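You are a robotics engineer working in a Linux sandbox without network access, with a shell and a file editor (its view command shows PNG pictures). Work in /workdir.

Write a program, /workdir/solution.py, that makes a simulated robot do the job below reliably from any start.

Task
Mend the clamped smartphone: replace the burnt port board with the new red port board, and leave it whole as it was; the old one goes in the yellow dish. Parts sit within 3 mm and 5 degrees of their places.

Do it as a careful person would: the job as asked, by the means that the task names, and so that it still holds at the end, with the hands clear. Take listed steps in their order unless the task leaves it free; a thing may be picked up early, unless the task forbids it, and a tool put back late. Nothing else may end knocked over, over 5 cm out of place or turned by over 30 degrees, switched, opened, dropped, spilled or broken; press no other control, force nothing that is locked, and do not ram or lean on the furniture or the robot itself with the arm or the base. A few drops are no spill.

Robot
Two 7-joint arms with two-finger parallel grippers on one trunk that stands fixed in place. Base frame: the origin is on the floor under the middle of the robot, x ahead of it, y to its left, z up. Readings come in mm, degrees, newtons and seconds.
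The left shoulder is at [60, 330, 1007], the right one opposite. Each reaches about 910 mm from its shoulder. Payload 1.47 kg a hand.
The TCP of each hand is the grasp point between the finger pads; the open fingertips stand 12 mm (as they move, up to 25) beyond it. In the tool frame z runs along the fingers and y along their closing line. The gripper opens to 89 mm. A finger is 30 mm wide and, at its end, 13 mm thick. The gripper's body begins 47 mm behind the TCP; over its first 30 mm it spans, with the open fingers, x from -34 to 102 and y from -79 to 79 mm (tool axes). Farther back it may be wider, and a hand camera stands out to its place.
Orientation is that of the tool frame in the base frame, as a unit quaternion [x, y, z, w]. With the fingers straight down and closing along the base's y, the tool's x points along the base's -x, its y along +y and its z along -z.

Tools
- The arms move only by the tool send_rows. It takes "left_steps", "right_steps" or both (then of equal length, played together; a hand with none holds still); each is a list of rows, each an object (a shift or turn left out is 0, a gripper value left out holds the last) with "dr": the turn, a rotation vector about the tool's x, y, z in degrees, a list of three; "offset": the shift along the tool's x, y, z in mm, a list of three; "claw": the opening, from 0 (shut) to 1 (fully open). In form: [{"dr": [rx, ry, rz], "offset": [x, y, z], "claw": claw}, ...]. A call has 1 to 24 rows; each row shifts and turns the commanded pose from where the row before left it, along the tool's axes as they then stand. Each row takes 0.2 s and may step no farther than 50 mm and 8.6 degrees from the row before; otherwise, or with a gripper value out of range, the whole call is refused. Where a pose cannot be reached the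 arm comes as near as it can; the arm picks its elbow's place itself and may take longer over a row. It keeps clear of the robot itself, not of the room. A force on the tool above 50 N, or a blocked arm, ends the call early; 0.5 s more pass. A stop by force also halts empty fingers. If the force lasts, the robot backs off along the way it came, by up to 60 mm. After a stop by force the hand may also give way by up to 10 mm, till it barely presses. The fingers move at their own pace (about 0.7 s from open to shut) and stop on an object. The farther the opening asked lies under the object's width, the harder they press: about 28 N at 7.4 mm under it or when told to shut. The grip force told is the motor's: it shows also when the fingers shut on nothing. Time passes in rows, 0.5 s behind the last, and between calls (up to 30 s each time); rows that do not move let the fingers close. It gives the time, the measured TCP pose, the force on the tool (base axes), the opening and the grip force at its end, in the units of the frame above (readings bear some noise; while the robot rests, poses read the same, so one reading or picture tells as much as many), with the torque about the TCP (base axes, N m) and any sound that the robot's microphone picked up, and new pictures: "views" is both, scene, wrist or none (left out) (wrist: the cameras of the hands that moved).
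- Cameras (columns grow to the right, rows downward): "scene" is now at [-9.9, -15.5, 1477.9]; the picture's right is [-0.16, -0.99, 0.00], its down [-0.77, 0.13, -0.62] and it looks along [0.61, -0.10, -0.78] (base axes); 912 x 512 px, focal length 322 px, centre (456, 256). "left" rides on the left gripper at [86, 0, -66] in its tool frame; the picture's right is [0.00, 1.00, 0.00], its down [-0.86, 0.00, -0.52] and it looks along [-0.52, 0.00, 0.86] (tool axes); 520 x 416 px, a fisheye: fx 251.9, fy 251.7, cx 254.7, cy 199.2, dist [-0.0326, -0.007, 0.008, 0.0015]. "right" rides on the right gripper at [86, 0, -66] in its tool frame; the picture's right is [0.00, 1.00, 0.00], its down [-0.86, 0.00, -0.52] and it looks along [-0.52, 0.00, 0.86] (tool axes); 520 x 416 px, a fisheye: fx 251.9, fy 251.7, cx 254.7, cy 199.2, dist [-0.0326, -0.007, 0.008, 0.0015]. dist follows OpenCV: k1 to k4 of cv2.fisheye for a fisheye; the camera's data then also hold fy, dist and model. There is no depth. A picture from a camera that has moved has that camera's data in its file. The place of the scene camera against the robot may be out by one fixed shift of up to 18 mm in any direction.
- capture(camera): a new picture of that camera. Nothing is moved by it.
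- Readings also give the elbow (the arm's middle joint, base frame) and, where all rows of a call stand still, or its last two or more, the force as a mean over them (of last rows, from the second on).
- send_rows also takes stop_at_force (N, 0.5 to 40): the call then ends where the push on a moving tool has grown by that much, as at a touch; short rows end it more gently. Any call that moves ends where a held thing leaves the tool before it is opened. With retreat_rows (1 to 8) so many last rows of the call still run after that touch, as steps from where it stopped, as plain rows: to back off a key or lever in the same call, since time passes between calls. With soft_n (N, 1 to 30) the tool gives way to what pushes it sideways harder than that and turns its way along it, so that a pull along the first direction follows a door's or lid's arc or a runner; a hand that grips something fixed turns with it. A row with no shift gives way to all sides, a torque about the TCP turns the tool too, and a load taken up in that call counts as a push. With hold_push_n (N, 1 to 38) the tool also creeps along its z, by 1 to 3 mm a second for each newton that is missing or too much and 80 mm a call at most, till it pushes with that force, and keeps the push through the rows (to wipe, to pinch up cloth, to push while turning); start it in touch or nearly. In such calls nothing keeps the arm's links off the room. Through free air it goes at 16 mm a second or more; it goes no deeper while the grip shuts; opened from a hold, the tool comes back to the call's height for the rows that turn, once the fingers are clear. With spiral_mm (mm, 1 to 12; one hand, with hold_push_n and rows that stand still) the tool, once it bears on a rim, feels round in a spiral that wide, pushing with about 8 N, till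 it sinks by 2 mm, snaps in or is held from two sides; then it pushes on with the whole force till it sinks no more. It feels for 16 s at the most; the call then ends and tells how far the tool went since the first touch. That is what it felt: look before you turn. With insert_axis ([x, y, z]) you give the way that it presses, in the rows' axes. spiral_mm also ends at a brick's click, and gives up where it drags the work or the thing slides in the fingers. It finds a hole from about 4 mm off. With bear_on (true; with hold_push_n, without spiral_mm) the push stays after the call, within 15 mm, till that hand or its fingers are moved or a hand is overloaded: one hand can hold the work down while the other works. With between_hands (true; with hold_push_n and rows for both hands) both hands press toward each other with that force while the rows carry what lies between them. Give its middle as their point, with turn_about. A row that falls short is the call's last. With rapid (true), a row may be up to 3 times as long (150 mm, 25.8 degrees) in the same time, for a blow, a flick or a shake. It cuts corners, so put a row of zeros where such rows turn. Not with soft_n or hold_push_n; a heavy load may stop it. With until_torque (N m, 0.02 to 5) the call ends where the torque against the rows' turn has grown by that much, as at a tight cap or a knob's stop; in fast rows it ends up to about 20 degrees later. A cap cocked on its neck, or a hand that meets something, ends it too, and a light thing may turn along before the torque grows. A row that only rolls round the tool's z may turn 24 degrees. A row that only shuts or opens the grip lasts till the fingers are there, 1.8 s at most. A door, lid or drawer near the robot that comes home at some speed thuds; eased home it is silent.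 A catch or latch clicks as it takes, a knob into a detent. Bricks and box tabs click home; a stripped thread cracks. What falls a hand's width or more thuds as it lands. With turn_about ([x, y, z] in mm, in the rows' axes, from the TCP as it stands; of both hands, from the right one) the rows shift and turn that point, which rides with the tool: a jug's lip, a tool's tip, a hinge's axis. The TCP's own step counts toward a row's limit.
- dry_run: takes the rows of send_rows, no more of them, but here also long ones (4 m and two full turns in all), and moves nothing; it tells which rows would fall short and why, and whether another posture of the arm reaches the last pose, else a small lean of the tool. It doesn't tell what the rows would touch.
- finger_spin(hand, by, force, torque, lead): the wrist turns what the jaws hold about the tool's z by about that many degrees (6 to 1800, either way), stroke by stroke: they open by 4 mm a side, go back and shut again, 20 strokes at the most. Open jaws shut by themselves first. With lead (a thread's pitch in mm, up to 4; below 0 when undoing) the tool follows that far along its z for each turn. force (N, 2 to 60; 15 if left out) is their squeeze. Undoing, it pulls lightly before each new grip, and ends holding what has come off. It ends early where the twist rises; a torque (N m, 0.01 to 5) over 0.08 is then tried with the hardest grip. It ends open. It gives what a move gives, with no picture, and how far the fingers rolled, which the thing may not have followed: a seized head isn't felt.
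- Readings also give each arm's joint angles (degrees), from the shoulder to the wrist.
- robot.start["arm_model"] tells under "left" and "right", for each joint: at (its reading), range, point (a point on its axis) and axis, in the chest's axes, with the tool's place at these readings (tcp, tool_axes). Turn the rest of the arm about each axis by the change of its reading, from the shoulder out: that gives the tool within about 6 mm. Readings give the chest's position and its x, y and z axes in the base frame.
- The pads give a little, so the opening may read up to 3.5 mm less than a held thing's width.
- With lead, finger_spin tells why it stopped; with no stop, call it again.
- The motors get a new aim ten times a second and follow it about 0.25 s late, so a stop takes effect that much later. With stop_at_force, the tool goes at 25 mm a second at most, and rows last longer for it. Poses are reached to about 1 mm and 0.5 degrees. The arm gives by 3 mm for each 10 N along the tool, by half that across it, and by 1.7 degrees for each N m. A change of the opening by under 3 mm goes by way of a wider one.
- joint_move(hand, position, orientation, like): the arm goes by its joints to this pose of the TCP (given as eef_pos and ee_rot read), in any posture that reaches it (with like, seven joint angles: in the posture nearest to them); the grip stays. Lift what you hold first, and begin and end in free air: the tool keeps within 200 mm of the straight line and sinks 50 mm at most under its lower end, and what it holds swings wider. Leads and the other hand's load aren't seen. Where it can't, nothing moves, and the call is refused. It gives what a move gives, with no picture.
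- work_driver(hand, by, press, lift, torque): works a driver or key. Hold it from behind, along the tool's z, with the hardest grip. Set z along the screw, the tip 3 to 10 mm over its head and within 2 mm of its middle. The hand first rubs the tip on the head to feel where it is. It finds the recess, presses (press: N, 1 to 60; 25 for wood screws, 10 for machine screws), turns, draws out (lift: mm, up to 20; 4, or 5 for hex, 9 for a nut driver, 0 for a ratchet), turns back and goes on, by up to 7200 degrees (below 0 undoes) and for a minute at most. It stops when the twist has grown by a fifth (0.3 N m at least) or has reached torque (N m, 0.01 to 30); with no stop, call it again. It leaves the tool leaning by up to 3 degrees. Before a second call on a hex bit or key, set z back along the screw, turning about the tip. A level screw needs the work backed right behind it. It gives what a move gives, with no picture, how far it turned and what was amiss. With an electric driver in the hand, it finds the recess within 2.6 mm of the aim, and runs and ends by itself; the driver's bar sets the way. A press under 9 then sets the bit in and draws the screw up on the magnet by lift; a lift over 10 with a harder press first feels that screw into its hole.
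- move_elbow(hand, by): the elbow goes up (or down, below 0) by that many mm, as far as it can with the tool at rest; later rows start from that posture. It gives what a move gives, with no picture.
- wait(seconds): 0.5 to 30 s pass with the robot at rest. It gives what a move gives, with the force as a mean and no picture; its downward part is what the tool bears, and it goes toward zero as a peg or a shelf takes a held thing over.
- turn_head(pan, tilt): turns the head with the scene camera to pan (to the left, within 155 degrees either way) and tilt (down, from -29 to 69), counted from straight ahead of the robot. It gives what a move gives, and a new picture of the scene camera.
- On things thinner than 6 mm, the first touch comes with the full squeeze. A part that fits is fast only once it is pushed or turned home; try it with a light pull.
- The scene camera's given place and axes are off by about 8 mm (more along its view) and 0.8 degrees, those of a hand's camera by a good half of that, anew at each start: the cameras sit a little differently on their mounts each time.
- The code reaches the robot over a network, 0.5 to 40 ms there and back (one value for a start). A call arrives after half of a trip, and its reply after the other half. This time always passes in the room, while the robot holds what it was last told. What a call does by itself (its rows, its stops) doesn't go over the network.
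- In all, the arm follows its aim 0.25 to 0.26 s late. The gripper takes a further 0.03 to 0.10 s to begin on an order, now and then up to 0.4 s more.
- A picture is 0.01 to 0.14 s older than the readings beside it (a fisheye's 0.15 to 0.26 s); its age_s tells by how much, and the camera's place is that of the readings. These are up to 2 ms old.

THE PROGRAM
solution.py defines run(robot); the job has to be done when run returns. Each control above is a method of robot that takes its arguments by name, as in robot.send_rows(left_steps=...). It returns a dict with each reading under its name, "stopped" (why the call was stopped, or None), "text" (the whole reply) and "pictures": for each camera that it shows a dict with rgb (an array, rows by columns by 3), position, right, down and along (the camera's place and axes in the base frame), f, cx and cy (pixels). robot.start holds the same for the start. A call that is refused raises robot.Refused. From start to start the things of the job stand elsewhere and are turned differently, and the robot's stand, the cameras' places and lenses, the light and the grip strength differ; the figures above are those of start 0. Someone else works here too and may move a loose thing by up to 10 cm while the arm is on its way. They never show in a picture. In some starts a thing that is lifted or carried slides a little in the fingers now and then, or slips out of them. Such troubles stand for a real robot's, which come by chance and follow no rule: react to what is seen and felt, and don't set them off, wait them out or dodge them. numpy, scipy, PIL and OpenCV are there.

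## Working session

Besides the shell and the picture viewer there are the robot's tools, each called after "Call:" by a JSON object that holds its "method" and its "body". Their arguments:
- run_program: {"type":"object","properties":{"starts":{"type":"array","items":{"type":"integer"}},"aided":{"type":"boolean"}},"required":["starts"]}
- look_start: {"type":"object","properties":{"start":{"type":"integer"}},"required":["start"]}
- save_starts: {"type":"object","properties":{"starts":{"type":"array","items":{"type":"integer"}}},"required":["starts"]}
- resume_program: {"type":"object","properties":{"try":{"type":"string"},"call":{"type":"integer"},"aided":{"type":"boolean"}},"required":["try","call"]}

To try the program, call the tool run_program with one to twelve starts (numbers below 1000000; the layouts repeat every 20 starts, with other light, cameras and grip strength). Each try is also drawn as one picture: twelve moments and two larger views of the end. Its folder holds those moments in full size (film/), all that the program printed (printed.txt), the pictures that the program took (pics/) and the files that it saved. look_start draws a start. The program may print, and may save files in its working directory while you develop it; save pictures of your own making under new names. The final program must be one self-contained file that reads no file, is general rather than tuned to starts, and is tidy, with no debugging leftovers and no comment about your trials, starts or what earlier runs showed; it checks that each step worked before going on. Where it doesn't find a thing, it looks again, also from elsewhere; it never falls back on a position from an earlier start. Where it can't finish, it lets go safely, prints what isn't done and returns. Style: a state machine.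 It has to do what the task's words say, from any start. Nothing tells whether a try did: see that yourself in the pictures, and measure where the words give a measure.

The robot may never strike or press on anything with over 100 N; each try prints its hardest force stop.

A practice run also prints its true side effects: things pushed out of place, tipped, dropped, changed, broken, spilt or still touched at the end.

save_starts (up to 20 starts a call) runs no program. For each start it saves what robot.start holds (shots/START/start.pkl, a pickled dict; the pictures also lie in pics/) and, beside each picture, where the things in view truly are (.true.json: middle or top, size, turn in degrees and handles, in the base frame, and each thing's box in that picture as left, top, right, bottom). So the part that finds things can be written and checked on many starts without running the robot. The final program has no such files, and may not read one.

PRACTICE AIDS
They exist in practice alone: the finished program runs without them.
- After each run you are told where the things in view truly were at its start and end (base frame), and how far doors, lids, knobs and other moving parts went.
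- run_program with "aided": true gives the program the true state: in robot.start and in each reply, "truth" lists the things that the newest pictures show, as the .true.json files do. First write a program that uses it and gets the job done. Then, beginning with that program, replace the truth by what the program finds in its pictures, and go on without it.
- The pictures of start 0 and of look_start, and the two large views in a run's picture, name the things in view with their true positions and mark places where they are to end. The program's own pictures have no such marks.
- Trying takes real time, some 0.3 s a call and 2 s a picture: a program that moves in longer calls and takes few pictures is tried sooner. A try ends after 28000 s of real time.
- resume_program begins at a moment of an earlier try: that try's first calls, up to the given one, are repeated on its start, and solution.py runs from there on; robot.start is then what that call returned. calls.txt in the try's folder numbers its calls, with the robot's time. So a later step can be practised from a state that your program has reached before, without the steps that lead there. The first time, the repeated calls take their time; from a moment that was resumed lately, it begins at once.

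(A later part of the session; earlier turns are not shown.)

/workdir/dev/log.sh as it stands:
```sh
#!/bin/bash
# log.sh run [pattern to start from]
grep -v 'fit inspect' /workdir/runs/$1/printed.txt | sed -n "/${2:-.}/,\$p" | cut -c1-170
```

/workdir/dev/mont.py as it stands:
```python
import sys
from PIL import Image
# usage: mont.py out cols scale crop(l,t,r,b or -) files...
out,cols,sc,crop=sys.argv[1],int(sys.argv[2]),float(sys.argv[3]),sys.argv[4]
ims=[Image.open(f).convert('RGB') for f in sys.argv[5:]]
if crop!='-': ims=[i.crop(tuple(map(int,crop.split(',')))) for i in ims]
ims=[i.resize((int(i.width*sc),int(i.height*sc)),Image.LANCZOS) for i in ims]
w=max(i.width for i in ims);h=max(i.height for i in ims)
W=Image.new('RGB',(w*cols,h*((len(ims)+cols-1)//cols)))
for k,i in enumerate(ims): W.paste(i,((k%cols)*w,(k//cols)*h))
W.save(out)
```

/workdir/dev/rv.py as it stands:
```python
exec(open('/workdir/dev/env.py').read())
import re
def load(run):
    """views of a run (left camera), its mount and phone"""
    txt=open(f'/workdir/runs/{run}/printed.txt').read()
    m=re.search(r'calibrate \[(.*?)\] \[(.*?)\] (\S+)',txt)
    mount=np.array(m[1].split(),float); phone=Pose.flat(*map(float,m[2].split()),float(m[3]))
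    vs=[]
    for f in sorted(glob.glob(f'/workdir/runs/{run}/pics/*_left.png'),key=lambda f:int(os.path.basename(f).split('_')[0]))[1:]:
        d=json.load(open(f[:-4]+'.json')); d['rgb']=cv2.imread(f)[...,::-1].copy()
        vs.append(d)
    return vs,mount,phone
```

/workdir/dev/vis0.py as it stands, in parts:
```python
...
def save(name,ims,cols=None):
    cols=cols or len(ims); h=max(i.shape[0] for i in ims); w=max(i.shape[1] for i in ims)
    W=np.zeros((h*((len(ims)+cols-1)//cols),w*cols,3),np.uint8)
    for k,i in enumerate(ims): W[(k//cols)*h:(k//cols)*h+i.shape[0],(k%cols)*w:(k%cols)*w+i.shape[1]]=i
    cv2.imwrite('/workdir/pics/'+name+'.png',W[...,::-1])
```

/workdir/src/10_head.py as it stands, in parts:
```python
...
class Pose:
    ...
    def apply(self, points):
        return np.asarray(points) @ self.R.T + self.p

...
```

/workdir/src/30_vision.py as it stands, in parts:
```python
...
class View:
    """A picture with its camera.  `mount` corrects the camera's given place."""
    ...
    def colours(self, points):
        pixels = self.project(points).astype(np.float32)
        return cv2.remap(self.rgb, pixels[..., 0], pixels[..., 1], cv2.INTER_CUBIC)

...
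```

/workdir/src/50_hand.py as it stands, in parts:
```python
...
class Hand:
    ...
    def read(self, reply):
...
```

```bash
cd /workdir; ls runs/027_start1/pics | grep png | tr '\n' ' '; dev/log.sh 027_start1 | head -190 | cut -c1-150
```

```text
000_left.png 000_right.png 000_scene.png 006_left.png 009_left.png 011_left.png 014_left.png 016_left.png 019_left.png 021_left.png 028_left.png 030_left.png 033_left.png 036_left.png 050_left.png 052_left.png 054_left.png 057_left.png 060_left.png 074_left.png 076_left.png 078_left.png 081_left.png 084_left.png 100_left.png 102_left.png 105_left.png 107_left.png 111_left.png 124_left.png 127_left.png 129_left.png 132_left.png 134_left.png 137_left.png 145_left.png 152_left.png 155_left.png 158_left.png 160_left.png 163_left.png 165_left.png 168_left.png 176_left.png 183_left.png 185_left.png 193_left.png 195_left.png 198_left.png 205_left.png 212_left.png 214_left.png 222_left.png 224_left.png 227_left.png 244_left.png 251_left.png 253_left.png 260_left.png 263_left.png 266_left.png 272_left.png 280_left.png 282_left.png 290_left.png 293_left.png 296_left.png 303_left.png 311_left.png 313_left.png [8]    unfold [54.2, 17.0, -41.2, 91.3, 11.3, 76.1, -123.4]
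[10] phone [604.35 145.96 770.62] -44.4254297106324
[35]    feel survey 2.0 True tips [  0.36 -15.39  40.28] part  w 0.0 
calibrate [ 1.7  -0.51 -9.93  0.05  0.51  0.48] [600.62 148.8  780.2 ] -44.93 0.94
[40] SURVEY back shell -> FIND (0.0,0.0,22.6;0.0)  q [30. 22.]
[45] FIND back shell -> GRIP (-0.1,-0.1,22.6;-0.1)  q [53. 34.]
[47]    fit grip SHELL 1 3 (-0.0,-0.3,22.6;-0.0) s0.97 v1.00 pic 12
[50]    feel lower_beside 2.5 False tips [-0.46 -0.8  25.71] part  w 66.7 
[51]    close 50.0 w 60.0 gf 26.0 tip 2.1 fz 0.3 
[53]     heard: pop
[53]       TRUE back shell [ 0.  0. 38.] 0 0
[53] GRIP back shell -> PARK (-0.0,-0.3,22.6;-0.0) ['pop'] 
[57]       TRUE back shell [-184.   81.   18.] 0 0
[59]       TRUE back shell [-184.   81.    4.] 0 0
[59]    feel park 2.0 True tips [-183.44   80.25    2.2 ] part (-183.7,80.8,0.1;-0.0 t0.2) w 60.0 ['pop']
[61] PARK back shell -> FIND (-183.7,80.8,0.1;-0.0 t0.2) ['pop'] 
[64]    camoff [ 0.87  0.33  0.64 -0.08  0.14  0.02]
[66] FIND back shell -> NEXT (-183.5,80.7,0.0;-0.1) ['pop'] q [50. 16.]
[71] FIND aerial frame -> GRIP (-0.1,41.2,23.4;-0.1)  q [48. 38.]
[74]    fit grip AERIAL 1 3 (-0.2,41.0,23.4;-0.4) s0.97 v1.00 pic 17
[76]    feel lower_beside 2.5 False tips [ 0.33 41.18 26.05] part  w 60.2 
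[77]    close 43.0 w 53.4 gf 26.5 tip 1.48 fz 0.1 
[78]     heard: pop
[78]       TRUE aerial frame [ 0. 41. 32.] 0 0
[78] GRIP aerial frame -> PARK (-0.2,41.0,23.4;-0.4) ['pop'] 
[81]       TRUE aerial frame [-111.  -10.   17.] 1 0
[83]       TRUE aerial frame [-109.   -9.    3.] 1 0
[83]    feel park 2.0 True tips [-109.12   -9.81    1.58] part (-109.7,-10.1,0.1;0.1) w 53.4 ['pop']
[85] PARK aerial frame -> FIND (-109.7,-10.1,0.1;0.1) ['pop'] 
[90] FIND aerial frame -> NEXT (-109.2,-10.1,0.0;1.1) ['pop'] q [62. 15.]
[95] FIND battery -> GRIP (-0.2,-7.0,23.4;0.0)  q [54. 33.]
[98]    fit grip BATTERY 1 3 (-0.3,-7.0,23.4;-0.0) s0.97 v1.00 pic 22
[101]    feel lower_beside 2.5 False tips [-0.79 -5.98 26.41] part  w 52.4 
[103]     heard: pop
[103]    close 36.0 w 45.9 gf 27.0 tip 2.27 fz 0.4 ['pop']
[104]       TRUE pouch battery [ 0. -8. 32.] 0 0
[104] GRIP battery -> PARK (-0.3,-7.0,23.4;-0.0) ['pop'] 
[107]       TRUE pouch battery [-111.  -72.   16.] 0 0
[109]       TRUE pouch battery [-110.  -73.    3.] 0 0
[109]    feel park 2.0 True tips [-110.75  -73.13    2.17] part (-111.0,-73.2,-0.1;0.1) w 45.9 ['pop']
[111] PARK battery -> FIND (-111.0,-73.2,-0.1;0.1) ['pop'] 
[116] FIND battery -> NEXT (-111.0,-73.6,0.0;-0.0) ['pop'] q [69.  7.]
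[119]    camoff [ 0.75  0.59  0.48 -0.05  0.09  0.05]
[121] FIND speaker -> GRIP (-0.4,-48.3,23.4;-0.1)  q [60. 30.]
[124]    fit grip SPEAKER 1 3 (-0.3,-48.6,23.4;-0.4) s0.95 v1.00 pic 27
[126]    feel lower_beside 2.5 False tips [ -0.54 -48.08  27.27] part  w 60.3 
[128]    close 43.0 w 53.0 gf 26.2 tip 1.71 fz 0.3 
[129]     heard: pop
[129]       TRUE speaker module [  1. -48.  32.] 0 0
[129] GRIP speaker -> PARK (-0.3,-48.6,23.4;-0.4) ['pop'] 
[132]       TRUE speaker module [-193.  -71.   17.] 0 0
[135]       TRUE speaker module [-193.  -71.    3.] 0 0
[135]    feel park 2.0 True tips [-193.26  -71.53    1.61] part (-193.8,-71.6,-0.1;-0.4) w 53.0 ['pop']
[136] PARK speaker -> FIND (-193.8,-71.6,-0.1;-0.4) ['pop'] 
[141] FIND speaker -> NEXT (-194.1,-71.7,0.0;-0.2) ['pop'] q [ 69. -13.]
[146]    fit sight_dish DISH 1 3 (234.4,-14.7,0.0;-179.9) s0.72 v1.00 pic 30
[151] FIND burnt port board -> GRIP (-0.5,-49.0,23.4;-0.1)  q [74. 42.]
[154]    fit grip OLD_BOARD 1 3 (-0.7,-48.9,23.4;-0.1) s0.95 v1.00 pic 33
[156]    feel lower_to_board 1.5 True tips [ -6.59 -49.61  24.5 ] part  w 19.6 
[158]    close 15.0 w 16.5 gf 4.4 tip 0.93 fz 2.3 
[159]     heard: pop
[159]       TRUE burnt port board [  1. -50.  31.] 1 0
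[159] GRIP burnt port board -> DISCARD (-0.7,-48.9,23.4;-0.1) ['pop'] 
[162]       TRUE burnt port board [236. -13.  43.] 19 18
[163]    fit sight_dish DISH 1 3 (233.5,-14.9,0.0;179.9) s0.89 v0.62 pic 34
[168]       TRUE burnt port board [236. -13.  11.] 19 14
[168]    feel discard 1.5 True tips [229.67 -15.24   8.59] part (235.2,-13.4,9.5;17.8 t18.1) w 16.5 ['pop']
[169]       TRUE burnt port board [236. -13.   6.] 20 0
[170] DISCARD burnt port board -> FIND (235.2,-13.4,4.0;17.8) ['pop'] 
[176]    fit sight_dish DISH 1 3 (233.5,-15.5,0.0;180.0) s0.75 v1.00 pic 35
[182]    camoff [-0.05  0.13  0.21  0.02  0.07 -0.02]
[182] FIND burnt port board -> NEXT (236.0,-12.6,4.0;19.4) ['pop'] q [50. 69.]
[187]    candidates ['(114.7,40.7,13.7;-18.7)', '(241.1,-16.6,0.1;35.0)', '(102.1,46.9,10.6;-32.5)']
[195] FIND red port board -> GRIP (114.5,41.1,12.0;-18.6)  q [42. 62.]
[198]    fit grip NEW_BOARD 1 3 (114.7,41.1,12.0;-19.0) s0.97 v1.00 pic 41
[201]    feel lower_to_board 1.5 False tips [109.44  42.13  10.17] part  w 23.5 
[203]    close 12.5 w 16.8 gf 14.1 tip -1.67 fz 0.7 
[204]       TRUE red port board [115.  41.  20.] -19 1
[204] GRIP red port board -> INSERT (114.7,41.1,12.0;-19.0)  
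[206]       TRUE red port board [ -1. -48.  37.] 0 1
[207]    fit measure_hold NEW_BOARD 1 3 (-1.0,-48.6,35.6;-0.3 t0.1) s0.94 v1.00 pic 42
[207]    hold change [-0.19  0.4  -0.   -0.    0.    0.05]
[208]       TRUE red port board [  0. -48.  31.] 0 1
[210]       TRUE red port board [ -1. -48.  28.] 0 1
[210]    feel insert 2.0 True tips [ -5.59 -48.51  24.33] part (-0.8,-48.7,26.0;-0.3 t0.1) w 16.8 
[212] INSERT red port board -> FIND (-0.8,-48.7,26.0;-0.3 t0.1)  
[217] FIND red port board -> PRESS (-0.5,-49.3,24.8;-0.3)  q [74. 41.]
[221]     heard: snap
[221]       TRUE red port board [  0. -49.  25.] 0 0
[221]    feel press 3.0 True tips [ -1.97 -47.64  26.69] part  w 0.2 ['snap']
[222] PRESS red port board -> NEXT (-0.5,-49.3,24.8;-0.3) ['snap'] 
[229] FIND speaker -> GRIP (-194.0,-71.7,0.0;-0.3)  q [ 75. -16.]
[233]    fit grip SPEAKER 1 3 (-194.1,-71.7,0.0;-0.6) s0.98 v1.00 pic 47
[236]    feel lower_beside 2.5 False tips [-193.61  -71.18    2.22] part  w 60.1 
[236]    close 43.0 w 53.3 gf 26.0 tip 1.26 fz 0.0 
[238]       TRUE speaker module [-194.  -71.    8.] 0 0
[238] GRIP speaker -> INSERT (-194.1,-71.7,0.0;-0.6)  
[241]       TRUE speaker module [  0. -48.  37.] 0 0
[242]    fit measure_hold SPEAKER 1 3 (-0.2,-48.8,34.8;-0.2) s0.97 v0.99 pic 48
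[242]    hold change [0.02 0.02 0.   0.   0.   0.32]
[242]       TRUE speaker module [  0. -48.  32.] 0 0
[244]     heard: snap
[244]       TRUE speaker module [  1. -48.  26.] 0 0
[244]    feel insert 2.0 True tips [  0.23 -48.15  24.86] part (-0.3,-48.8,23.6;-0.2) w 53.3 ['snap']
[246] INSERT speaker -> FIND (-0.3,-48.8,23.6;-0.2) ['snap'] 
[249]    camoff [ 0.75  0.59  0.76 -0.1   0.15 -0.04]
[251] FIND speaker -> PRESS (-0.4,-48.4,23.4;-0.4) ['snap'] q [66. 33.]
[255]    feel press 3.0 True tips [  0.23 -48.57  27.89] part  w 0.1 ['snap']
[256] PRESS speaker -> NEXT (-0.4,-48.4,23.4;-0.4) ['snap'] 
[262] FIND battery -> GRIP (-111.3,-73.4,0.0;0.2)  q [83. 10.]
[265]    fit grip BATTERY 1 3 (-111.2,-73.5,0.0;0.0) s0.99 v1.00 pic 53
[268]    feel lower_beside 2.5 False tips [-111.05  -73.87    2.59] part  w 52.9 
[276]    close 36.0 w 46.1 gf 26.0 tip 2.29 fz 0.5 
[277]       TRUE pouch battery [-111.  -72.    9.] 0 0
[277] GRIP battery -> INSERT (-111.2,-73.5,0.0;0.0)  
[280]       TRUE pouch battery [-1. -6. 38.] 0 0
[281]    fit measure_hold BATTERY 1 3 (-0.5,-6.7,35.5;-0.1 t0.2) s0.91 v0.89 pic 54
[281]    hold change [-0.84 -0.17 -0.    0.   -0.   -0.08]
[282]       TRUE pouch battery [ 1. -6. 32.] 0 0
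[284]     heard: snap
[284]       TRUE pouch battery [ 0. -7. 27.] 0 0
[284]    feel insert 2.0 True tips [ 0.24 -7.27 25.99] part (-0.4,-7.4,23.7;-0.1 t0.2) w 46.1 ['snap']
[286] INSERT battery -> FIND (-0.4,-7.4,23.7;-0.1 t0.2) ['snap'] 
[292] FIND battery -> PRESS (-0.9,-6.7,23.4;0.1) ['snap'] q [58. 35.]
[296]    feel press 3.0 True tips [-0.96 -6.63 28.5 ] part  w 0.0 ['snap']
[296] PRESS battery -> NEXT (-0.9,-6.7,23.4;0.1) ['snap'] 
[302] FIND aerial frame -> GRIP (-109.1,-9.9,0.0;0.9)  q [68. 18.]
[306]    fit grip AERIAL 1 3 (-109.3,-10.1,0.0;0.6) s0.96 v1.00 pic 59
[308]    feel lower_beside 2.5 False tips [-110.1    -9.95    2.42] part  w 59.5 
[309]    close 43.0 w 53.2 gf 27.3 tip 1.54 fz -0.3 
[310]       TRUE aerial frame [-110.   -8.    9.] 0 0
[310] GRIP aerial frame -> INSERT (-109.3,-10.1,0.0;0.6)  
[313]       TRUE aerial frame [-1. 42. 39.] -1 0
[314]    fit measure_hold AERIAL 1 3 (-1.3,42.7,35.8;-0.5 t0.3) s0.97 v0.98 pic 60
[314]    hold change [-0.98  0.88  0.   -0.    0.   -0.17]
[315]       TRUE aerial frame [ 0. 41. 34.] -1 0
[317]     heard: snap
[317]       TRUE aerial frame [ 0. 41. 27.] -1 0
[317]    feel insert 2.0 True tips [ 0.38 41.03 24.94] part (-0.0,41.4,23.4;-0.3) w 53.2 ['snap']
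[318]     heard: pop
[319] INSERT aerial frame -> FIND (-0.0,41.4,23.4;-0.3) ['snap', 'pop'] 
[322]    camoff [0.61 1.   0.38 0.02 0.18 0.05]
[324] FIND aerial frame -> PRESS (-0.2,41.0,23.4;-0.5) ['snap', 'pop'] q [50. 39.]
[328]     heard: snap
[328]    feel press 3.0 True tips [-0.37 40.38 28.9 ] part  w 0.0 ['snap', 'pop', 'snap']
[329] PRESS aerial frame -> NEXT (-0.2,41.0,23.4;-0.5) ['snap', 'pop', 'snap'] 
[335] FIND back shell -> GRIP (-183.5,81.0,0.0;0.1)  q [53. 16.]
[338]    fit grip SHELL 1 3 (-183.8,80.7,0.0;0.1) s0.88 v1.00 pic 65
[342]    feel lower_beside 2.5 False tips [-183.98   81.18    4.4 ] part  w 67.1 
[343]    close 50.0 w 59.8 gf 25.8 tip 1.47 fz 0.1 
[345]       TRUE back shell [-184.   81.   15.] 0 0
[345] GRIP back shell -> INSERT (-183.8,80.7,0.0;0.1)  
[348]       TRUE back shell [-1. -0. 46.] 0 0
[349]    fit measure_hold SHELL 1 3 (-0.4,-0.4,40.9;-0.1) s0.83 v0.95 pic 66
[349]    hold change [ 0.09  0.25  0.    0.    0.   -0.14]
[350]       TRUE back shell [ 0.  0. 39.] 0 0
[353]     heard: snap
[353]       TRUE back shell [ 0.  0. 27.] 0 0
[353]    feel insert 2.0 True tips [ 0.23 -0.66 24.17] part (0.1,-0.3,22.7;-0.1 t0.1) w 59.8 ['snap']
[355] INSERT back shell -> FIND (0.1,-0.3,22.7;-0.1 t0.1) ['snap'] 
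[360] FIND back shell -> PRESS (-0.1,-0.1,22.6;-0.1) ['snap'] q [54. 34.]
[364]    feel press 3.0 True tips [-0.64 -0.29 30.8 ] part  w 0.0 ['snap']
[365] PRESS back shell -> NEXT (-0.1,-0.1,22.6;-0.1) ['snap'] 
The phone is mended and the burnt board lies in the dish.
```

View /workdir/runs/027_start1/film.png

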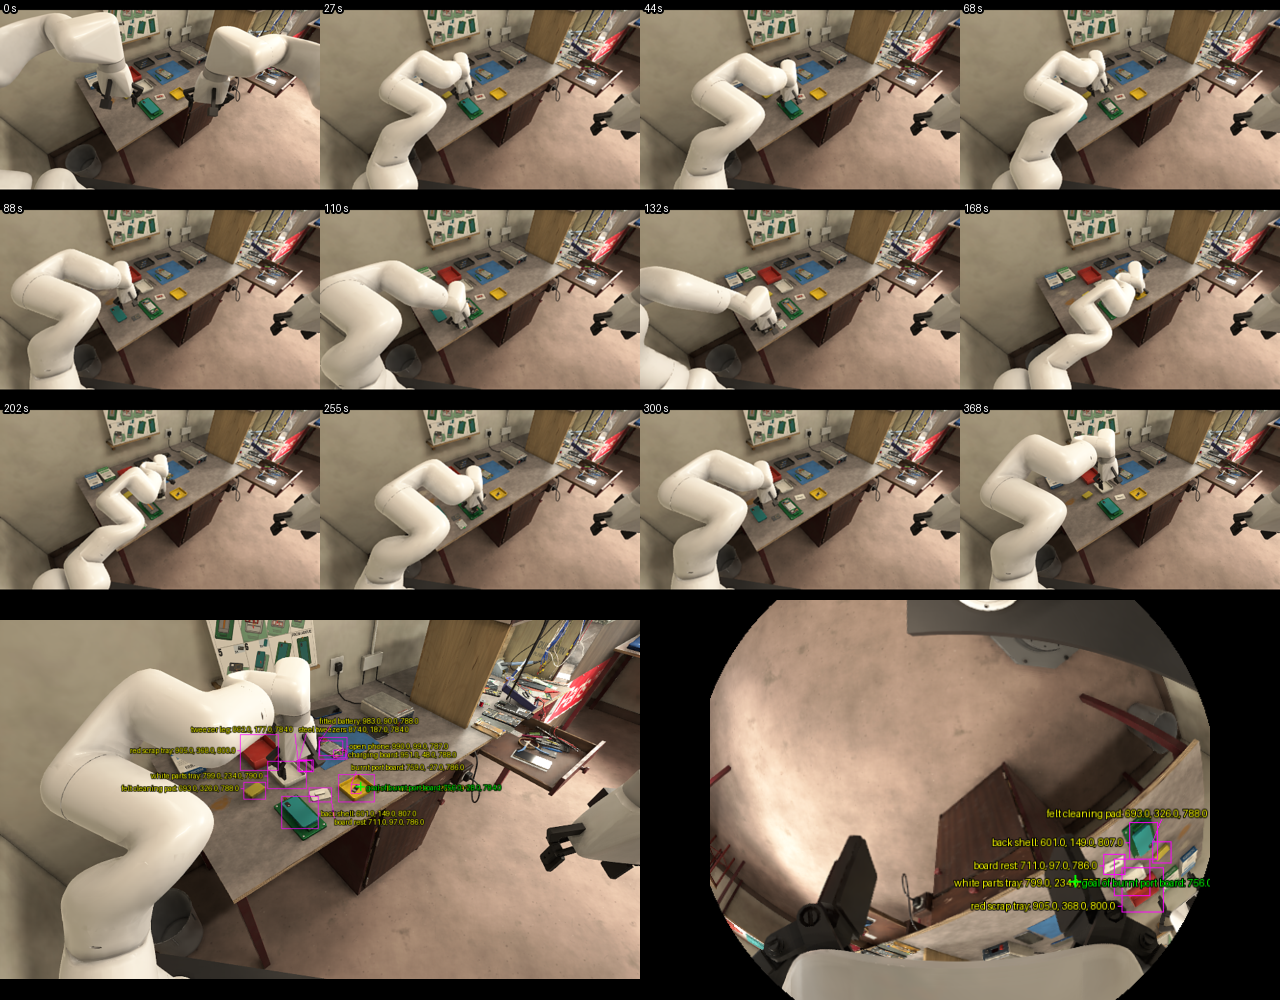

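```bash
cd /workdir; cat > dev/m5.py <<'E'
exec(open('/workdir/dev/rv.py').read())
ims=[]
for run in ['027_start1','027_start5','027_start19','027_start4']:
    vs,mount,phone=load(run)
    v=View(vs[7],89.0,mount)
    X,Y=np.meshgrid(np.arange(-330,120,1.0),np.arange(230,-150,-1.0))
    pts=phone.apply(np.stack([X,Y,0*X],-1))
    im=v.colours(pts).copy()
    for x in range(-300,101,100): im[:,x+330]=(255,255,0)
    for y in range(-100,201,100): im[230-y]=(255,255,0)
    ims.append(im); print(run,phone.p,phone.yaw)
save('a',ims,2)
E
python3 dev/m5.py; python3 - <<'E'
import json,glob,numpy as np
for k in range(20):
    T={}
    for f in glob.glob(f'/workdir/shots/{k}/pics/*.true.json'):
        d=json.load(open(f))
        for t in (d if isinstance(d,list) else d.get('things',d)):
            if 'centre' in t: T[t['name']]=t
    s=T.get('back shell')
    if not s: print(k,'none'); continue
    c=np.array(s['centre'][:2]); R=np.array([[.7071,-.7071],[.7071,.7071]])
    print(k,c,' '.join(f"{n.split()[-1]}{tuple(int(v) for v in R@(np.array(T[n]['centre'][:2])-c))}{T[n].get('yaw',0)+45:.0f}" for n in T if any(w in n for w in('rest','dish','felt','white parts'))))
E
```

```text
027_start1 [600.62 148.8  780.2 ] -44.93
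027_start5 [494.97  43.28 780.3 ] -44.83
027_start19 [459.27  78.43 780.4 ] -44.86
027_start4 [600.58 148.8  780.1 ] -44.93
0 [495.  43.] pad(-60, 190)45 rest(118, 0)19 tray(79, 200)0 dish(235, -14)0
1 [601. 149.] 
2 [530.  78.] pad(-60, 190)45 rest(120, -53)0 dish(235, -14)0 tray(79, 200)0
3 [530. 148.] pad(-60, 190)45 rest(111, -18)28 tray(79, 200)0 dish(234, -14)0
4 [601. 149.] rest(118, -51)9
5 [495.  43.] pad(-60, 190)45 rest(94, 25)18 dish(235, -14)0 tray(79, 200)0
6 [495.  42.] pad(-60, 190)45 rest(94, -40)22 tray(79, 200)0 dish(234, -14)0
7 [495. 113.] rest(89, -9)17 dish(234, -14)0 pad(-60, 190)45 tray(79, 200)0
8 [495. 113.] pad(-60, 190)45 rest(115, -18)-10 dish(235, -14)0 tray(79, 200)0
9 [530.  78.] pad(-60, 190)45 rest(127, 37)22 dish(235, -14)0
10 [495. 113.] pad(-60, 190)45 rest(102, -24)10 dish(234, -14)0 tray(79, 200)0
11 [566. 113.] pad(-60, 189)45 rest(89, 11)28 tray(79, 200)0
12 [530.  78.] rest(125, -20)-2 pad(-60, 190)45 dish(235, -14)0 tray(79, 200)0
13 [530. 149.] pad(-60, 190)45 rest(126, 9)-17 dish(235, -14)0 tray(79, 200)0
14 [495.  42.] pad(-60, 190)45 rest(114, -39)-32 tray(79, 200)0 dish(234, -14)0
15 [566. 113.] rest(108, 4)22 pad(-60, 190)45 dish(234, -15)0 tray(79, 200)0
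16 [495. 113.] pad(-60, 190)45 rest(127, -45)5 dish(234, -14)0 tray(79, 200)0
17 [460.  78.] pad(-60, 190)45 rest(112, -40)5 tray(79, 200)0 dish(234, -15)0
18 [566. 113.] pad(-60, 189)45 rest(130, -25)4
19 [460.  78.] pad(-60, 189)45 rest(90, -22)-18 dish(234, -15)0 tray(79, 200)0
```

View /workdir/pics/a.png

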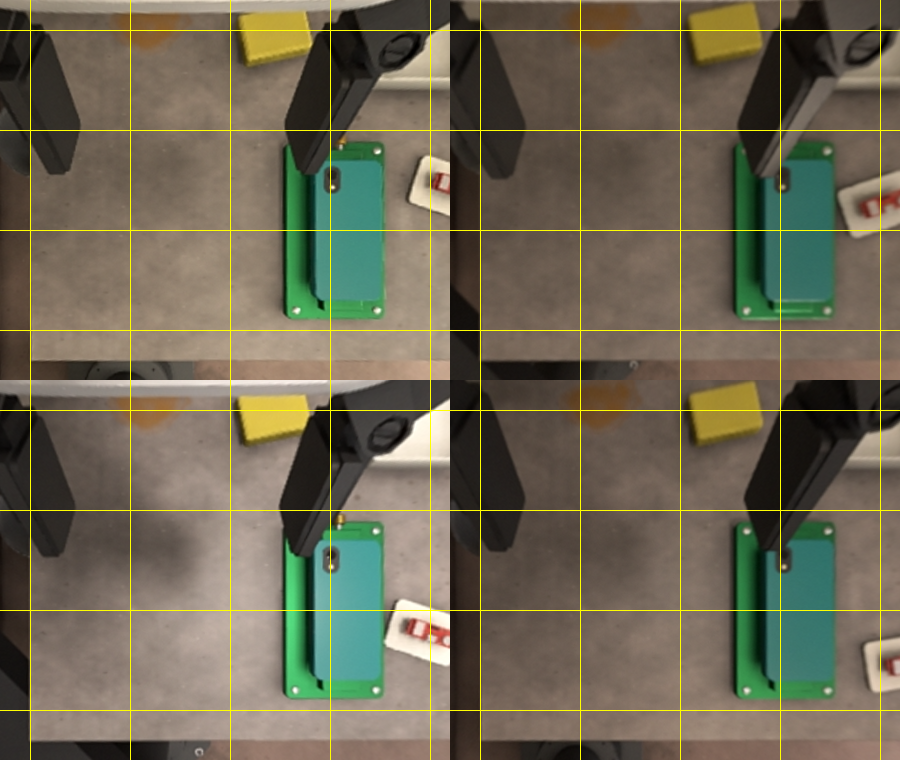

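```bash
cd /workdir; grep -l 'TRUE.*\(dish\|rest\)' runs/*/printed.txt; for r in 027_start5 027_start17 027_start19 027_start6; do echo == $r; grep -o 'FIND [a-z]* .*q \[.*' runs/$r/printed.txt | sed 's/FIND \([a-z]*\).*-> \([A-Z]*\) (\([-0-9]*\)\.[0-9],\([-0-9]*\).*q/\1 \3,\4/' | head -24| tr '\n' ';'; echo; done; python3 - <<'E'
import json,glob,pickle
d=json.load(open(glob.glob('/workdir/shots/0/pics/*scene.true.json')[0]))
for t in (d if isinstance(d,list) else d.get('things',d)): print({k:v for k,v in t.items() if k not in('box',)})
s=pickle.load(open('/workdir/shots/0/start.pkl','rb'))
for j in s['arm_model']['left']['joints'] if 'joints' in s['arm_model']['left'] else [s['arm_model']['left']]: print(j)
E
```

```text
== 027_start5
back 0,-0 [72. 24.];back -186,80 [ 71. -12.];aerial 0,41 [71. 28.];aerial -111,-9 [91.  0.];battery -0,-7 [80. 27.];battery -109,-73 [105.  -2.];speaker -0,-48 [88. 27.];speaker -191,-72 [ 90. -27.];burnt -0,-49 [166. -31.];burnt 94,25 [62. 43.];burnt 235,-15 [52. 59.];red 236,-15 [52. 59.];red 235,-14 [51. 58.];red 235,-15 [49. 58.];red 235,-15 [48. 57.];red 235,-15 [47. 57.];red 235,-15 [46. 57.];red 235,-15 [46. 56.];red 235,-16 [45. 56.];red 234,-16 [44. 55.];red 234,-16 [43. 56.];red 234,-15 [43. 55.];red 234,-15 [42. 55.];red 234,-15 [42. 56.];
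== 027_start17
back -0,0 [59. 12.];back -192,79 [ 45. -19.];aerial -0,41 [59. 14.];aerial -109,-12 [ 58. -10.];battery -0,-7 [62. 12.];battery -14,3 [41.  8.];battery -106,53 [38. -4.];speaker -0,-48 [46.  9.];speaker -110,-72 [ 45. -11.];burnt -0,-48 [54.  9.];burnt -172,-73 [ 45. -24.];burnt -100,-60 [32. -8.];burnt -172,-74 [ 23. -24.];burnt -171,-75 [ 16. -26.];burnt -172,-74 [  8. -28.];burnt -171,-74 [ -1. -31.];burnt -171,-75 [ -6. -33.];burnt -171,-75 [ 50. -24.];burnt -171,-75 [ 44. -24.];burnt -171,-75 [ 36. -24.];burnt -171,-75 [ 30. -23.];burnt -171,-74 [ 22. -25.];burnt -171,-73 [ 15. -26.];
== 027_start19
back 0,-0 [58. 12.];back -187,80 [ 45. -18.];aerial 0,41 [59. 14.];aerial -110,-10 [58. -9.];battery -0,-7 [61. 12.];battery -109,-77 [ 62. -10.];speaker -0,-48 [60.  9.];speaker -191,-72 [ 56. -31.];burnt -0,-48 [86. 13.];burnt 91,-22 [67. 29.];burnt -115,48 [62. -8.];burnt -116,46 [50. -7.];burnt -116,48 [39. -7.];burnt -116,47 [28. -6.];burnt -115,49 [15. -6.];burnt -116,48 [ 6. -6.];burnt 57,-41 [22. 19.];burnt -115,48 [ 3. -6.];burnt -115,48 [-4. -7.];burnt -115,48 [-14.  -7.];burnt -252,-73 [ 15. -51.];burnt -251,-73 [ 44. -48.];
== 027_start6
back -0,-0 [76. 26.];back -195,80 [ 74. -15.];aerial -0,41 [74. 30.];aerial -105,47 [90.  9.];battery -0,-7 [81. 27.];battery -109,-16 [104.   0.];speaker -0,-48 [88. 28.];speaker -109,-74 [114.  -4.];burnt -0,-49 [99. 39.];burnt 235,-15 [61. 66.];red 93,-40 [79. 48.];red -1,-48 [92. 31.];speaker -109,-73 [90. -2.];speaker -0,-48 [80. 24.];battery -109,-16 [84.  1.];battery -0,-6 [75. 24.];aerial -99,115 [66. 15.];aerial -0,41 [67. 26.];back -195,80 [ 62. -12.];back -194,80 [ 63. -12.];back -0,-0 [69. 23.];
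{'name': 'red port board', 'centre': [578.0, -41.0, 794.0], 'size': [46.0, 17.0, 4.0], 'yaw': -26.0, 'tilt': 0, 'foot_top_z': [792.0, 796.0]}
{'name': 'back shell', 'centre': [495.0, 43.0, 807.0], 'size': [60.0, 126.0, 9.0], 'yaw': -45.0, 'tilt': 0, 'foot_top_z': [803.0, 811.0]}
{'name': 'yellow dish', 'top': [651.0, -134.0, 784.0], 'size': [90.0, 74.0], 'yaw': -45.0}
{'name': 'felt cleaning pad', 'centre': [587.0, 220.0, 788.0], 'corners': [[624.0, 220.0, 789.0], [572.0, 254.0, 787.0], [549.0, 219.0, 787.0], [601.0, 185.0, 787.0]], 'top_z': 796.0}
{'name': 'board rest', 'centre': [578.0, -41.0, 786.0], 'size': [70.0, 50.0, 12.0], 'yaw': -26.0, 'tilt': 0, 'foot_top_z': [780.0, 792.0]}
{'name': 'white parts tray', 'centre': [693.0, 128.0, 790.0], 'size': [100.0, 120.0, 20.0], 'yaw': -45.0, 'tilt': 0, 'foot_top_z': [780.0, 800.0]}
{'name': 'yellow dish', 'centre': [651.0, -134.0, 791.0], 'size': [100.0, 85.0, 22.0], 'yaw': -45.0, 'tilt': 0, 'foot_top_z': [780.0, 802.0]}
{'name': 'steel tweezers', 'centre': [768.0, 81.0, 784.0], 'size': [124.0, 5.0, 9.0], 'yaw': 50.0, 'tilt': 0, 'foot_top_z': [780.0, 789.0]}
{'name': 'tweezer leg', 'centre': [756.0, 71.0, 784.0], 'moves': 'turns', 'axis': [0.0, 0.0, -1.0], 'pivot': [735.0, 43.0, 784.0], 'now': -0.0, 'shut_open': [0.0, 4.0]}
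{'at': [94.16, -23.17, -56.3, 111.44, -19.29, 82.36, -137.19], 'range': [[-175.0, 175.0], [-116.0, 118.0], [-175.0, 175.0], [-3.0, 181.0], [-175.0, 175.0], [-95.0, 178.0], [-175.0, 175.0]], 'point': [[60.0, 330.0, 0.0], [60.0, 330.0, 0.0], [68.4, 445.0, 269.4], [110.0, 415.1, 280.8], [383.6, 196.7, 307.8], [383.6, 196.7, 307.8], [439.4, 145.1, 210.8]], 'axis': [[0.0, 0.0, -1.0], [0.9974, -0.0726, 0.0], [-0.0285, -0.3923, -0.9194], [0.6089, 0.7226, -0.3273], [-0.7274, 0.6732, 0.1329], [0.6792, 0.7339, 0.0001], [-0.0002, 0.0, 1.0]], 'slides': [False, False, False, False, False, False, False], 'tcp': [439.5, 145.1, 61.0], 'tool_axes': [[-1.0, -0.0004, -0.0002], [-0.0004, 1.0, 0.0], [0.0002, 0.0, -1.0]]}
```

```bash
cd /workdir; cd runs/027_start1/pics; python3 ../../../dev/mont.py /workdir/pics/a.png 3 1.2 70,40,450,330 129_left.png 132_left.png 134_left.png 160_left.png 163_left.png 165_left.png
```

```text
(no output)
```

View /workdir/pics/a.png

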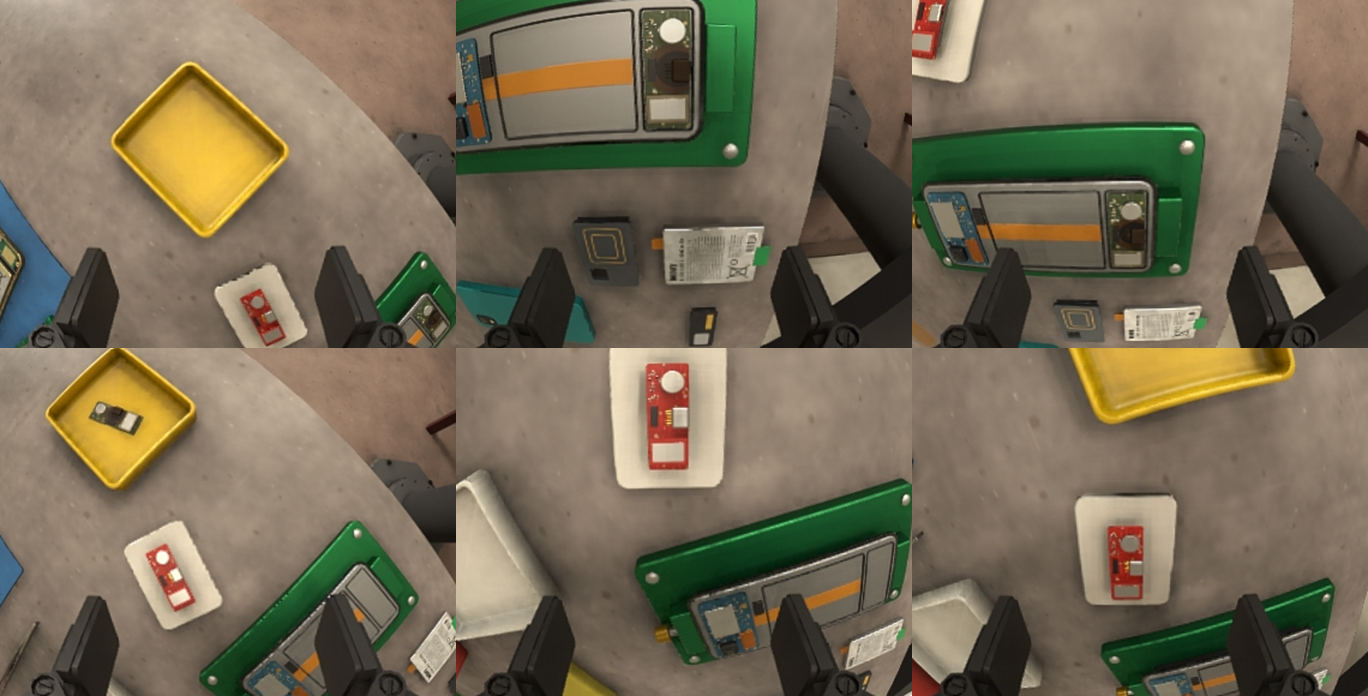

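```bash
cd /workdir; cat runs/*/printed.txt | grep -o 'heard:.*' | sort | uniq -c; dev/log.sh 027_start6 'NEXT.*\n' >/dev/null; grep -v 'fit inspect' runs/027_start6/printed.txt | tail -62 | cut -c1-150; head -c 1500 runs/027_start6/calls.txt
```

```text
     31 heard: pop
      4 heard: pop | stopped in row 1 (left hand): it sank and bears again, or is held from two sides; the commanded pose is now the measured one
      8 heard: pop']
     12 heard: snap
      3 heard: snap | stopped in row 1 (left hand): it sank and bears again, or is held from two sides; the commanded pose is now the measured one
      1 heard: snap']
[297]    close 36.0 w 46.2 gf 25.2 tip 2.11 fz -0.3 
[298]       TRUE pouch battery [-109.  -18.    9.] 0 0
[298] GRIP battery -> INSERT (-109.2,-16.3,0.0;-0.1)  
[300]       TRUE pouch battery [-1. -7. 39.] 1 0
[301]    fit measure_hold BATTERY 1 3 (-1.1,-6.9,36.1;0.5 t0.3) s0.95 v0.88 pic 54
[301]    hold change [-0.43 -0.55 -0.   -0.   -0.    0.14]
[302]       TRUE pouch battery [-1. -8. 33.] 1 0
[305]     heard: snap
[305]       TRUE pouch battery [-1. -7. 27.] 1 0
[305]    feel insert 2.0 True tips [-0.27 -6.31 25.41] part (-0.2,-7.2,23.3;0.5 t0.2) w 46.2 ['snap']
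[306]     heard: pop
[307] INSERT battery -> FIND (-0.2,-7.2,23.3;0.5 t0.2) ['snap', 'pop'] 
[312] FIND battery -> PRESS (-0.4,-6.7,23.4;0.3) ['snap', 'pop'] q [75. 24.]
[316]     heard: snap
[316]    feel press 3.0 True tips [-0.64 -6.83 28.3 ] part  w 0.0 ['snap', 'pop', 'snap']
[317] PRESS battery -> NEXT (-0.4,-6.7,23.4;0.3) ['snap', 'pop', 'snap'] 
[320]    candidates ['(-99.5,115.4,-0.1;0.5)', '(-99.8,103.0,21.3;0.9)']
[323] FIND aerial frame -> GRIP (-99.6,115.3,0.0;0.6)  q [66. 15.]
[327]    fit grip AERIAL 1 3 (-99.6,115.2,0.0;0.6) s0.96 v1.00 pic 59
[330]    feel lower_beside 2.5 False tips [-99.22 115.2    3.25] part  w 60.2 
[338]    close 43.0 w 53.1 gf 26.6 tip 1.33 fz 0.1 
[339]       TRUE aerial frame [-100.  114.    9.] 1 0
[339] GRIP aerial frame -> INSERT (-99.6,115.2,0.0;0.6)  
[342]       TRUE aerial frame [ 0. 40. 40.] 0 0
[342]    fit measure_hold AERIAL 1 3 (0.2,40.9,36.8;0.0) s0.97 v0.99 pic 60
[342]    hold change [ 0.17  0.29  0.    0.    0.   -0.27]
[344]       TRUE aerial frame [-1. 41. 34.] 0 0
[346]     heard: snap
[346]       TRUE aerial frame [-1. 41. 27.] 0 0
[346]    feel insert 2.0 True tips [-0.24 41.1  24.73] part (-0.3,41.3,23.4;0.0) w 53.1 ['snap']
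[348] INSERT aerial frame -> FIND (-0.3,41.3,23.4;0.0) ['snap'] 
[351]    camoff [-0.18  0.1   0.46 -0.11  0.15 -0.13]
[353] FIND aerial frame -> PRESS (-0.1,41.1,23.4;0.1) ['snap'] q [67. 26.]
[357]    feel press 3.0 True tips [-0.51 41.99 29.  ] part  w 0.0 ['snap']
[358] PRESS aerial frame -> NEXT (-0.1,41.1,23.4;0.1) ['snap'] 
[364] FIND back shell -> GRIP (-195.2,80.5,0.0;0.1)  q [ 62. -12.]
[368]    fit grip SHELL 1 3 (-195.3,80.5,0.0;-0.1) s0.92 v1.00 pic 65
[371]    feel lower_beside 2.5 False tips [-195.53   80.78    3.6 ] part  w 67.1 
[381]    close 50.0 w 60.1 gf 26.1 tip 1.12 fz 1.6 
[382]       TRUE back shell [-195.   80.   15.] 0 0
[382] GRIP back shell -> PARK (-195.3,80.5,0.0;-0.1)  
[386]       TRUE back shell [-195.   81.    5.] 0 0
[386]    feel park 2.0 True tips [-195.2    80.4     1.12] part (-195.8,80.6,0.0;-0.1 t0.3) w 60.1 
[388] PARK back shell -> FIND (-195.8,80.6,0.0;-0.1 t0.3)  
[394] FIND back shell -> GRIP (-194.8,80.8,0.0;0.4)  q [ 63. -12.]
[398]    fit grip SHELL 1 3 (-195.3,80.8,0.0;0.2) s0.90 v1.00 pic 68
[401]    feel lower_beside 2.5 False tips [-195.65   80.95    3.63] part  w 67.2 
[410]    close 50.0 w 60.0 gf 25.8 tip 1.9 fz -0.2 
[412]       TRUE back shell [-196.   80.   15.] 0 0
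[412] GRIP back shell -> INSERT (-195.3,80.8,0.0;0.2)  
[415]       TRUE back shell [ 0. -1. 44.] 0 0
[416]    fit measure_hold SHELL 1 3 (0.4,-0.6,39.1;-0.2 t0.2) s0.83 v0.95 pic 69
[416]    hold change [-0.51 -0.16  0.   -0.    0.   -0.11]
[417]       TRUE back shell [-1. -2. 37.] 0 0
[420]     heard: snap
[420]       TRUE back shell [ 0. -1. 27.] 0 0
[420]    feel insert 2.0 True tips [-0.26  0.24 24.7 ] part (-0.4,-0.2,22.8;-0.2 t0.2) w 60.0 ['snap']
[422] INSERT back shell -> FIND (-0.4,-0.2,22.8;-0.2 t0.2) ['snap'] 
[427] FIND back shell -> PRESS (-0.2,-0.2,22.6;-0.1) ['snap'] q [69. 23.]
[431]    feel press 3.0 True tips [ 0.04 -1.13 30.49] part  w 0.1 ['snap']
[432] PRESS back shell -> NEXT (-0.2,-0.2,22.6;-0.1) ['snap'] 
The phone is mended and the burnt board lies in the dish.
1 2.4 s send_rows
2 7.0 s send_rows
3 8.6 s joint_move
4 10.1 s send_rows
5 11.0 s send_rows
6 13.2 s send_rows
7 14.2 s send_rows
8 15.3 s send_rows
9 16.2 s send_rows
10 18.0 s send_rows
11 18.9 s send_rows
12 21.9 s send_rows
13 22.8 s send_rows
14 25.9 s send_rows
15 26.9 s send_rows
16 27.9 s send_rows
17 28.9 s send_rows
18 31.9 s send_rows
19 34.8 s send_rows
20 36.0 s send_rows
21 38.1 s send_rows
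22 39.1 s send_rows
23 41.0 s send_rows
24 42.0 s send_rows
25 43.1 s send_rows
26 44.0 s send_rows
27 45.4 s send_rows
28 46.1 s send_rows
29 47.0 s send_rows
30 49.0 s send_rows
31 50.1 s send_rows
32 50.9 s send_rows
33 51.6 s send_rows
34 52.3 s send_rows
35 53.0 s send_rows
36 54.0 s send_rows
37 55.7 s send_rows
38 59.0 s send_rows
39 61.4 s send_rows
40 62.5 s send_rows
41 63.5 s send_rows
42 64.4 s send_rows
43 65.5 s send_rows
44 66.5 s send_rows
45 67.6 s send_rows
46 68.6 s send_rows
47 70.6 s send_rows
48 71.5 s send_rows
49 72.7 s send_rows
50 73.6 s send_rows
51 74.8 s send_rows
52 75.5 s send_rows
53 76.5 s send_rows
54 78.3 s send_rows
55 79.4 s send_rows
56 80.1 s send_rows
57 81.1 s send_rows
58 82.2 s send_rows
59 84.5 s send_rows
60 86.9 s send_rows
61 87.8 s send_rows
62 88.7 s send_rows
63 89.7 s send_rows
64 91.4 s send_rows
65 92.3 s send_rows
66 93.5 s send_rows
67 94.4 s send_rows
68 95.8 s send_rows
69 96.8 s send_rows
70 98.1 s send_rows
71 99.0 s send_rows
72 100.2 s send_rows
73 100.9 s send_rows
74 101.9 s send_rows
75 103.4 s send_rows
76 104.
```

```bash
cd /workdir; grep -n 'aerial\|AERIAL' runs/027_start6/printed.txt | cut -c1-150 | sed -n 8,32p; for r in runs/02[4-8]*; do grep -H -B1 -A1 'heard: pop' $r/printed.txt | grep -A1 -B1 'heard' | grep -c heard >/dev/null; done; grep -v 'fit inspect' runs/026_start2/printed.txt | tail -32 | cut -c1-150
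```

```text
37:[82] GRIP aerial frame -> PARK (-0.2,41.0,23.4;0.1) ['pop'] 
38:[84]       TRUE aerial frame [-106.   47.   17.] 0 0
39:[87]       TRUE aerial frame [-106.   47.    3.] 0 0
41:[89] PARK aerial frame -> FIND (-105.4,47.8,0.1;0.0 t0.4) ['pop'] 
42:[92]    fit inspect AERIAL 1 4 (-105.2,47.7,-0.2;0.0) s0.99 v1.00 pic 18
43:[94]    fit inspect AERIAL 2 4 (-105.2,47.8,-0.8;0.1) s0.96 v1.00 pic 19
44:[94]    fit inspect AERIAL 2 6 (-105.2,47.8,-0.8;0.0 t0.2) s0.96 v1.00 pic 19
45:[94]    fit inspect AERIAL 2 3 (-105.2,47.6,0.0;-0.0) s0.90 v1.00 pic 19
46:[94] FIND aerial frame -> NEXT (-105.2,47.6,0.0;-0.0) ['pop'] q [90.  9.]
83:[141]       TRUE aerial frame [-102.   79.    3.] 0 0
84:[142]       TRUE aerial frame [-100.  114.    3.] 1 0
209:[320]    fit inspect AERIAL 1 4 (-105.2,47.6,0.0;-0.0) s0.00 v0.00 pic 57
211:[320]    fit inspect AERIAL 1 4 (-99.5,115.4,-0.1;0.5) s0.97 v1.00 pic 57
212:[323]    fit inspect AERIAL 2 4 (-99.6,115.5,-0.3;0.6) s0.96 v1.00 pic 58
213:[323]    fit inspect AERIAL 2 6 (-99.6,115.3,-0.1;0.5 t0.6) s0.96 v1.00 pic 58
214:[323]    fit inspect AERIAL 2 3 (-99.6,115.3,0.0;0.6) s0.96 v1.00 pic 58
215:[323] FIND aerial frame -> GRIP (-99.6,115.3,0.0;0.6)  q [66. 15.]
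216:[327]    fit grip AERIAL 1 3 (-99.6,115.2,0.0;0.6) s0.96 v1.00 pic 59
219:[339]       TRUE aerial frame [-100.  114.    9.] 1 0
220:[339] GRIP aerial frame -> INSERT (-99.6,115.2,0.0;0.6)  
221:[342]       TRUE aerial frame [ 0. 40. 40.] 0 0
222:[342]    fit measure_hold AERIAL 1 3 (0.2,40.9,36.8;0.0) s0.97 v0.99 pic 60
224:[344]       TRUE aerial frame [-1. 41. 34.] 0 0
226:[346]       TRUE aerial frame [-1. 41. 27.] 0 0
228:[348] INSERT aerial frame -> FIND (-0.3,41.3,23.4;0.0) ['snap'] 
[391]       TRUE back shell [ 1. -2. 38.] -1 0
[392]       TRUE back shell [ 1. -3. 34.] -1 0
[392]    feel insert 2.0 True tips [ 0.47 -2.57 31.4 ] part (0.5,-0.3,29.5;-0.3 t0.1) w 60.0 
[393]       TRUE back shell [-1. -3. 38.] -1 0
[395]       TRUE back shell [-0. -2. 34.] -1 0
[395]    feel insert 2.0 True tips [-0.52 -2.43 31.6 ] part (-0.5,-0.2,29.7;-0.3 t0.1) w 60.0 ['pop']
[396]       TRUE back shell [-0. -2. 38.] 0 0
[398]       TRUE back shell [-0. -2. 34.] 0 0
[398]    feel insert 2.0 True tips [ 0.01 -2.83 31.7 ] part (0.0,-0.6,29.8;0.2 t0.2) w 60.0 ['snap']
[399]       TRUE back shell [ 1. -3. 30.] 0 4
[400] INSERT back shell -> FIND (0.0,-0.6,29.8;0.2 t0.2) ['snap'] 
[402]    candidates ['(1.0,-4.2,29.8;0.9)']
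[406] FIND back shell -> GRIP (-0.2,-3.1,26.4;-0.1) ['snap'] q [59. 24.]
[408]    fit grip SHELL 1 3 (0.1,-3.1,26.4;0.3) s0.46 v1.00 pic 70
[408] GRIP back shell -> FIND (-0.2,-3.1,26.4;-0.1) ['snap'] 
[411]    candidates ['(1.3,-4.1,29.7;1.0)']
[415] FIND back shell -> GRIP (0.1,-3.6,26.5;-0.4 t3.6) ['snap'] q [59. 24.]
[418]    fit grip SHELL 1 3 (0.2,-4.0,26.5;-0.3 t3.6) s0.92 v1.00 pic 73
[421]    feel lower_beside 2.5 False tips [ 0.8  -5.41 28.77] part  w 66.8 ['snap']
[424]    close 50.0 w 59.8 gf 25.7 tip 1.78 fz 0.2 ['snap']
[425]       TRUE back shell [-0. -2. 41.] 0 4
[425] GRIP back shell -> INSERT (0.2,-4.0,26.5;-0.3 t3.6) ['snap'] 
[426]       TRUE back shell [-0.  0. 44.] 0 1
[427]    fit measure_hold SHELL 1 3 (0.5,0.0,39.2;-0.3 t0.2) s0.84 v0.95 pic 74
[428]       TRUE back shell [ 1. -1. 38.] 0 1
[431]       TRUE back shell [-0.  0. 27.] 0 0
[431]    feel insert 2.0 True tips [ 0.34 -1.55 24.97] part (0.3,1.1,23.2;-0.2 t0.3) w 59.8 ['snap']
[433] INSERT back shell -> FIND (0.3,1.1,23.2;-0.2 t0.3) ['snap'] 
[438] FIND back shell -> PRESS (-0.2,0.1,22.6;-0.3) ['snap'] q [57. 24.]
[442]    feel press 3.0 True tips [-0.93 -0.84 30.89] part  w 0.3 ['snap']
[443] PRESS back shell -> NEXT (-0.2,0.1,22.6;-0.3) ['snap'] 
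The phone is mended and the burnt board lies in the dish.
```

```bash
cd /workdir; sed -n 74,92p runs/027_start6/printed.txt | cut -c1-160; cat runs/027_start6/calls.txt | awk '$2>132 && $2<147'
```

```text
[130]    feel lower_beside 2.5 False tips [ -0.62 -49.17  25.78] part  w 59.9 
[131]    close 43.0 w 53.1 gf 25.7 tip 1.53 fz 0.2 
[132]     heard: pop
[132]       TRUE speaker module [ -1. -48.  32.] 0 0
[132] GRIP speaker -> PARK (-0.2,-48.5,23.4;-0.3) ['pop'] 
[135]       TRUE speaker module [-109.  -74.   17.] 0 0
[137]       TRUE speaker module [-110.  -74.    3.] 0 0
[137]    feel park 2.0 True tips [-110.4   -74.74    1.43] part (-110.5,-74.1,-0.1;-0.1 t0.2) w 53.1 ['pop']
[139] PARK speaker -> FIND (-110.5,-74.1,-0.1;-0.1 t0.2) ['pop'] 
[141]       TRUE aerial frame [-102.   79.    3.] 0 0
[142]       TRUE aerial frame [-100.  114.    3.] 1 0
[142]    fit inspect SPEAKER 1 4 (-109.4,-73.9,-0.3;0.3) s0.99 v1.00 pic 28
[144]    fit inspect SPEAKER 2 4 (-109.3,-73.9,-0.7;0.1) s0.98 v1.00 pic 29
[144]    fit inspect SPEAKER 2 6 (-109.4,-74.0,-0.7;0.3 t1.3) s0.97 v1.00 pic 29
[144]    fit inspect SPEAKER 2 3 (-109.3,-74.0,0.0;0.3) s0.86 v1.00 pic 29
[144] FIND speaker -> NEXT (-109.3,-74.0,0.0;0.3) ['pop'] q [114.  -4.]
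[148]    fit sight_dish DISH 1 3 (234.8,-14.5,0.0;-179.9) s0.99 v1.00 pic 30
[152]    fit inspect OLD_BOARD 1 4 (-0.2,-49.1,23.3;-0.0) s1.00 v1.00 pic 31
[154]    fit inspect OLD_BOARD 2 4 (-0.2,-49.0,23.4;-0.1) s0.95 v1.00 pic 32
100 132.4 s send_rows
101 134.8 s send_rows
102 137.1 s send_rows
103 138.1 s send_rows
104 139.0 s send_rows
105 139.9 s send_rows
106 141.0 s send_rows
107 142.0 s send_rows
108 143.1 s send_rows
109 144.1 s send_rows
```

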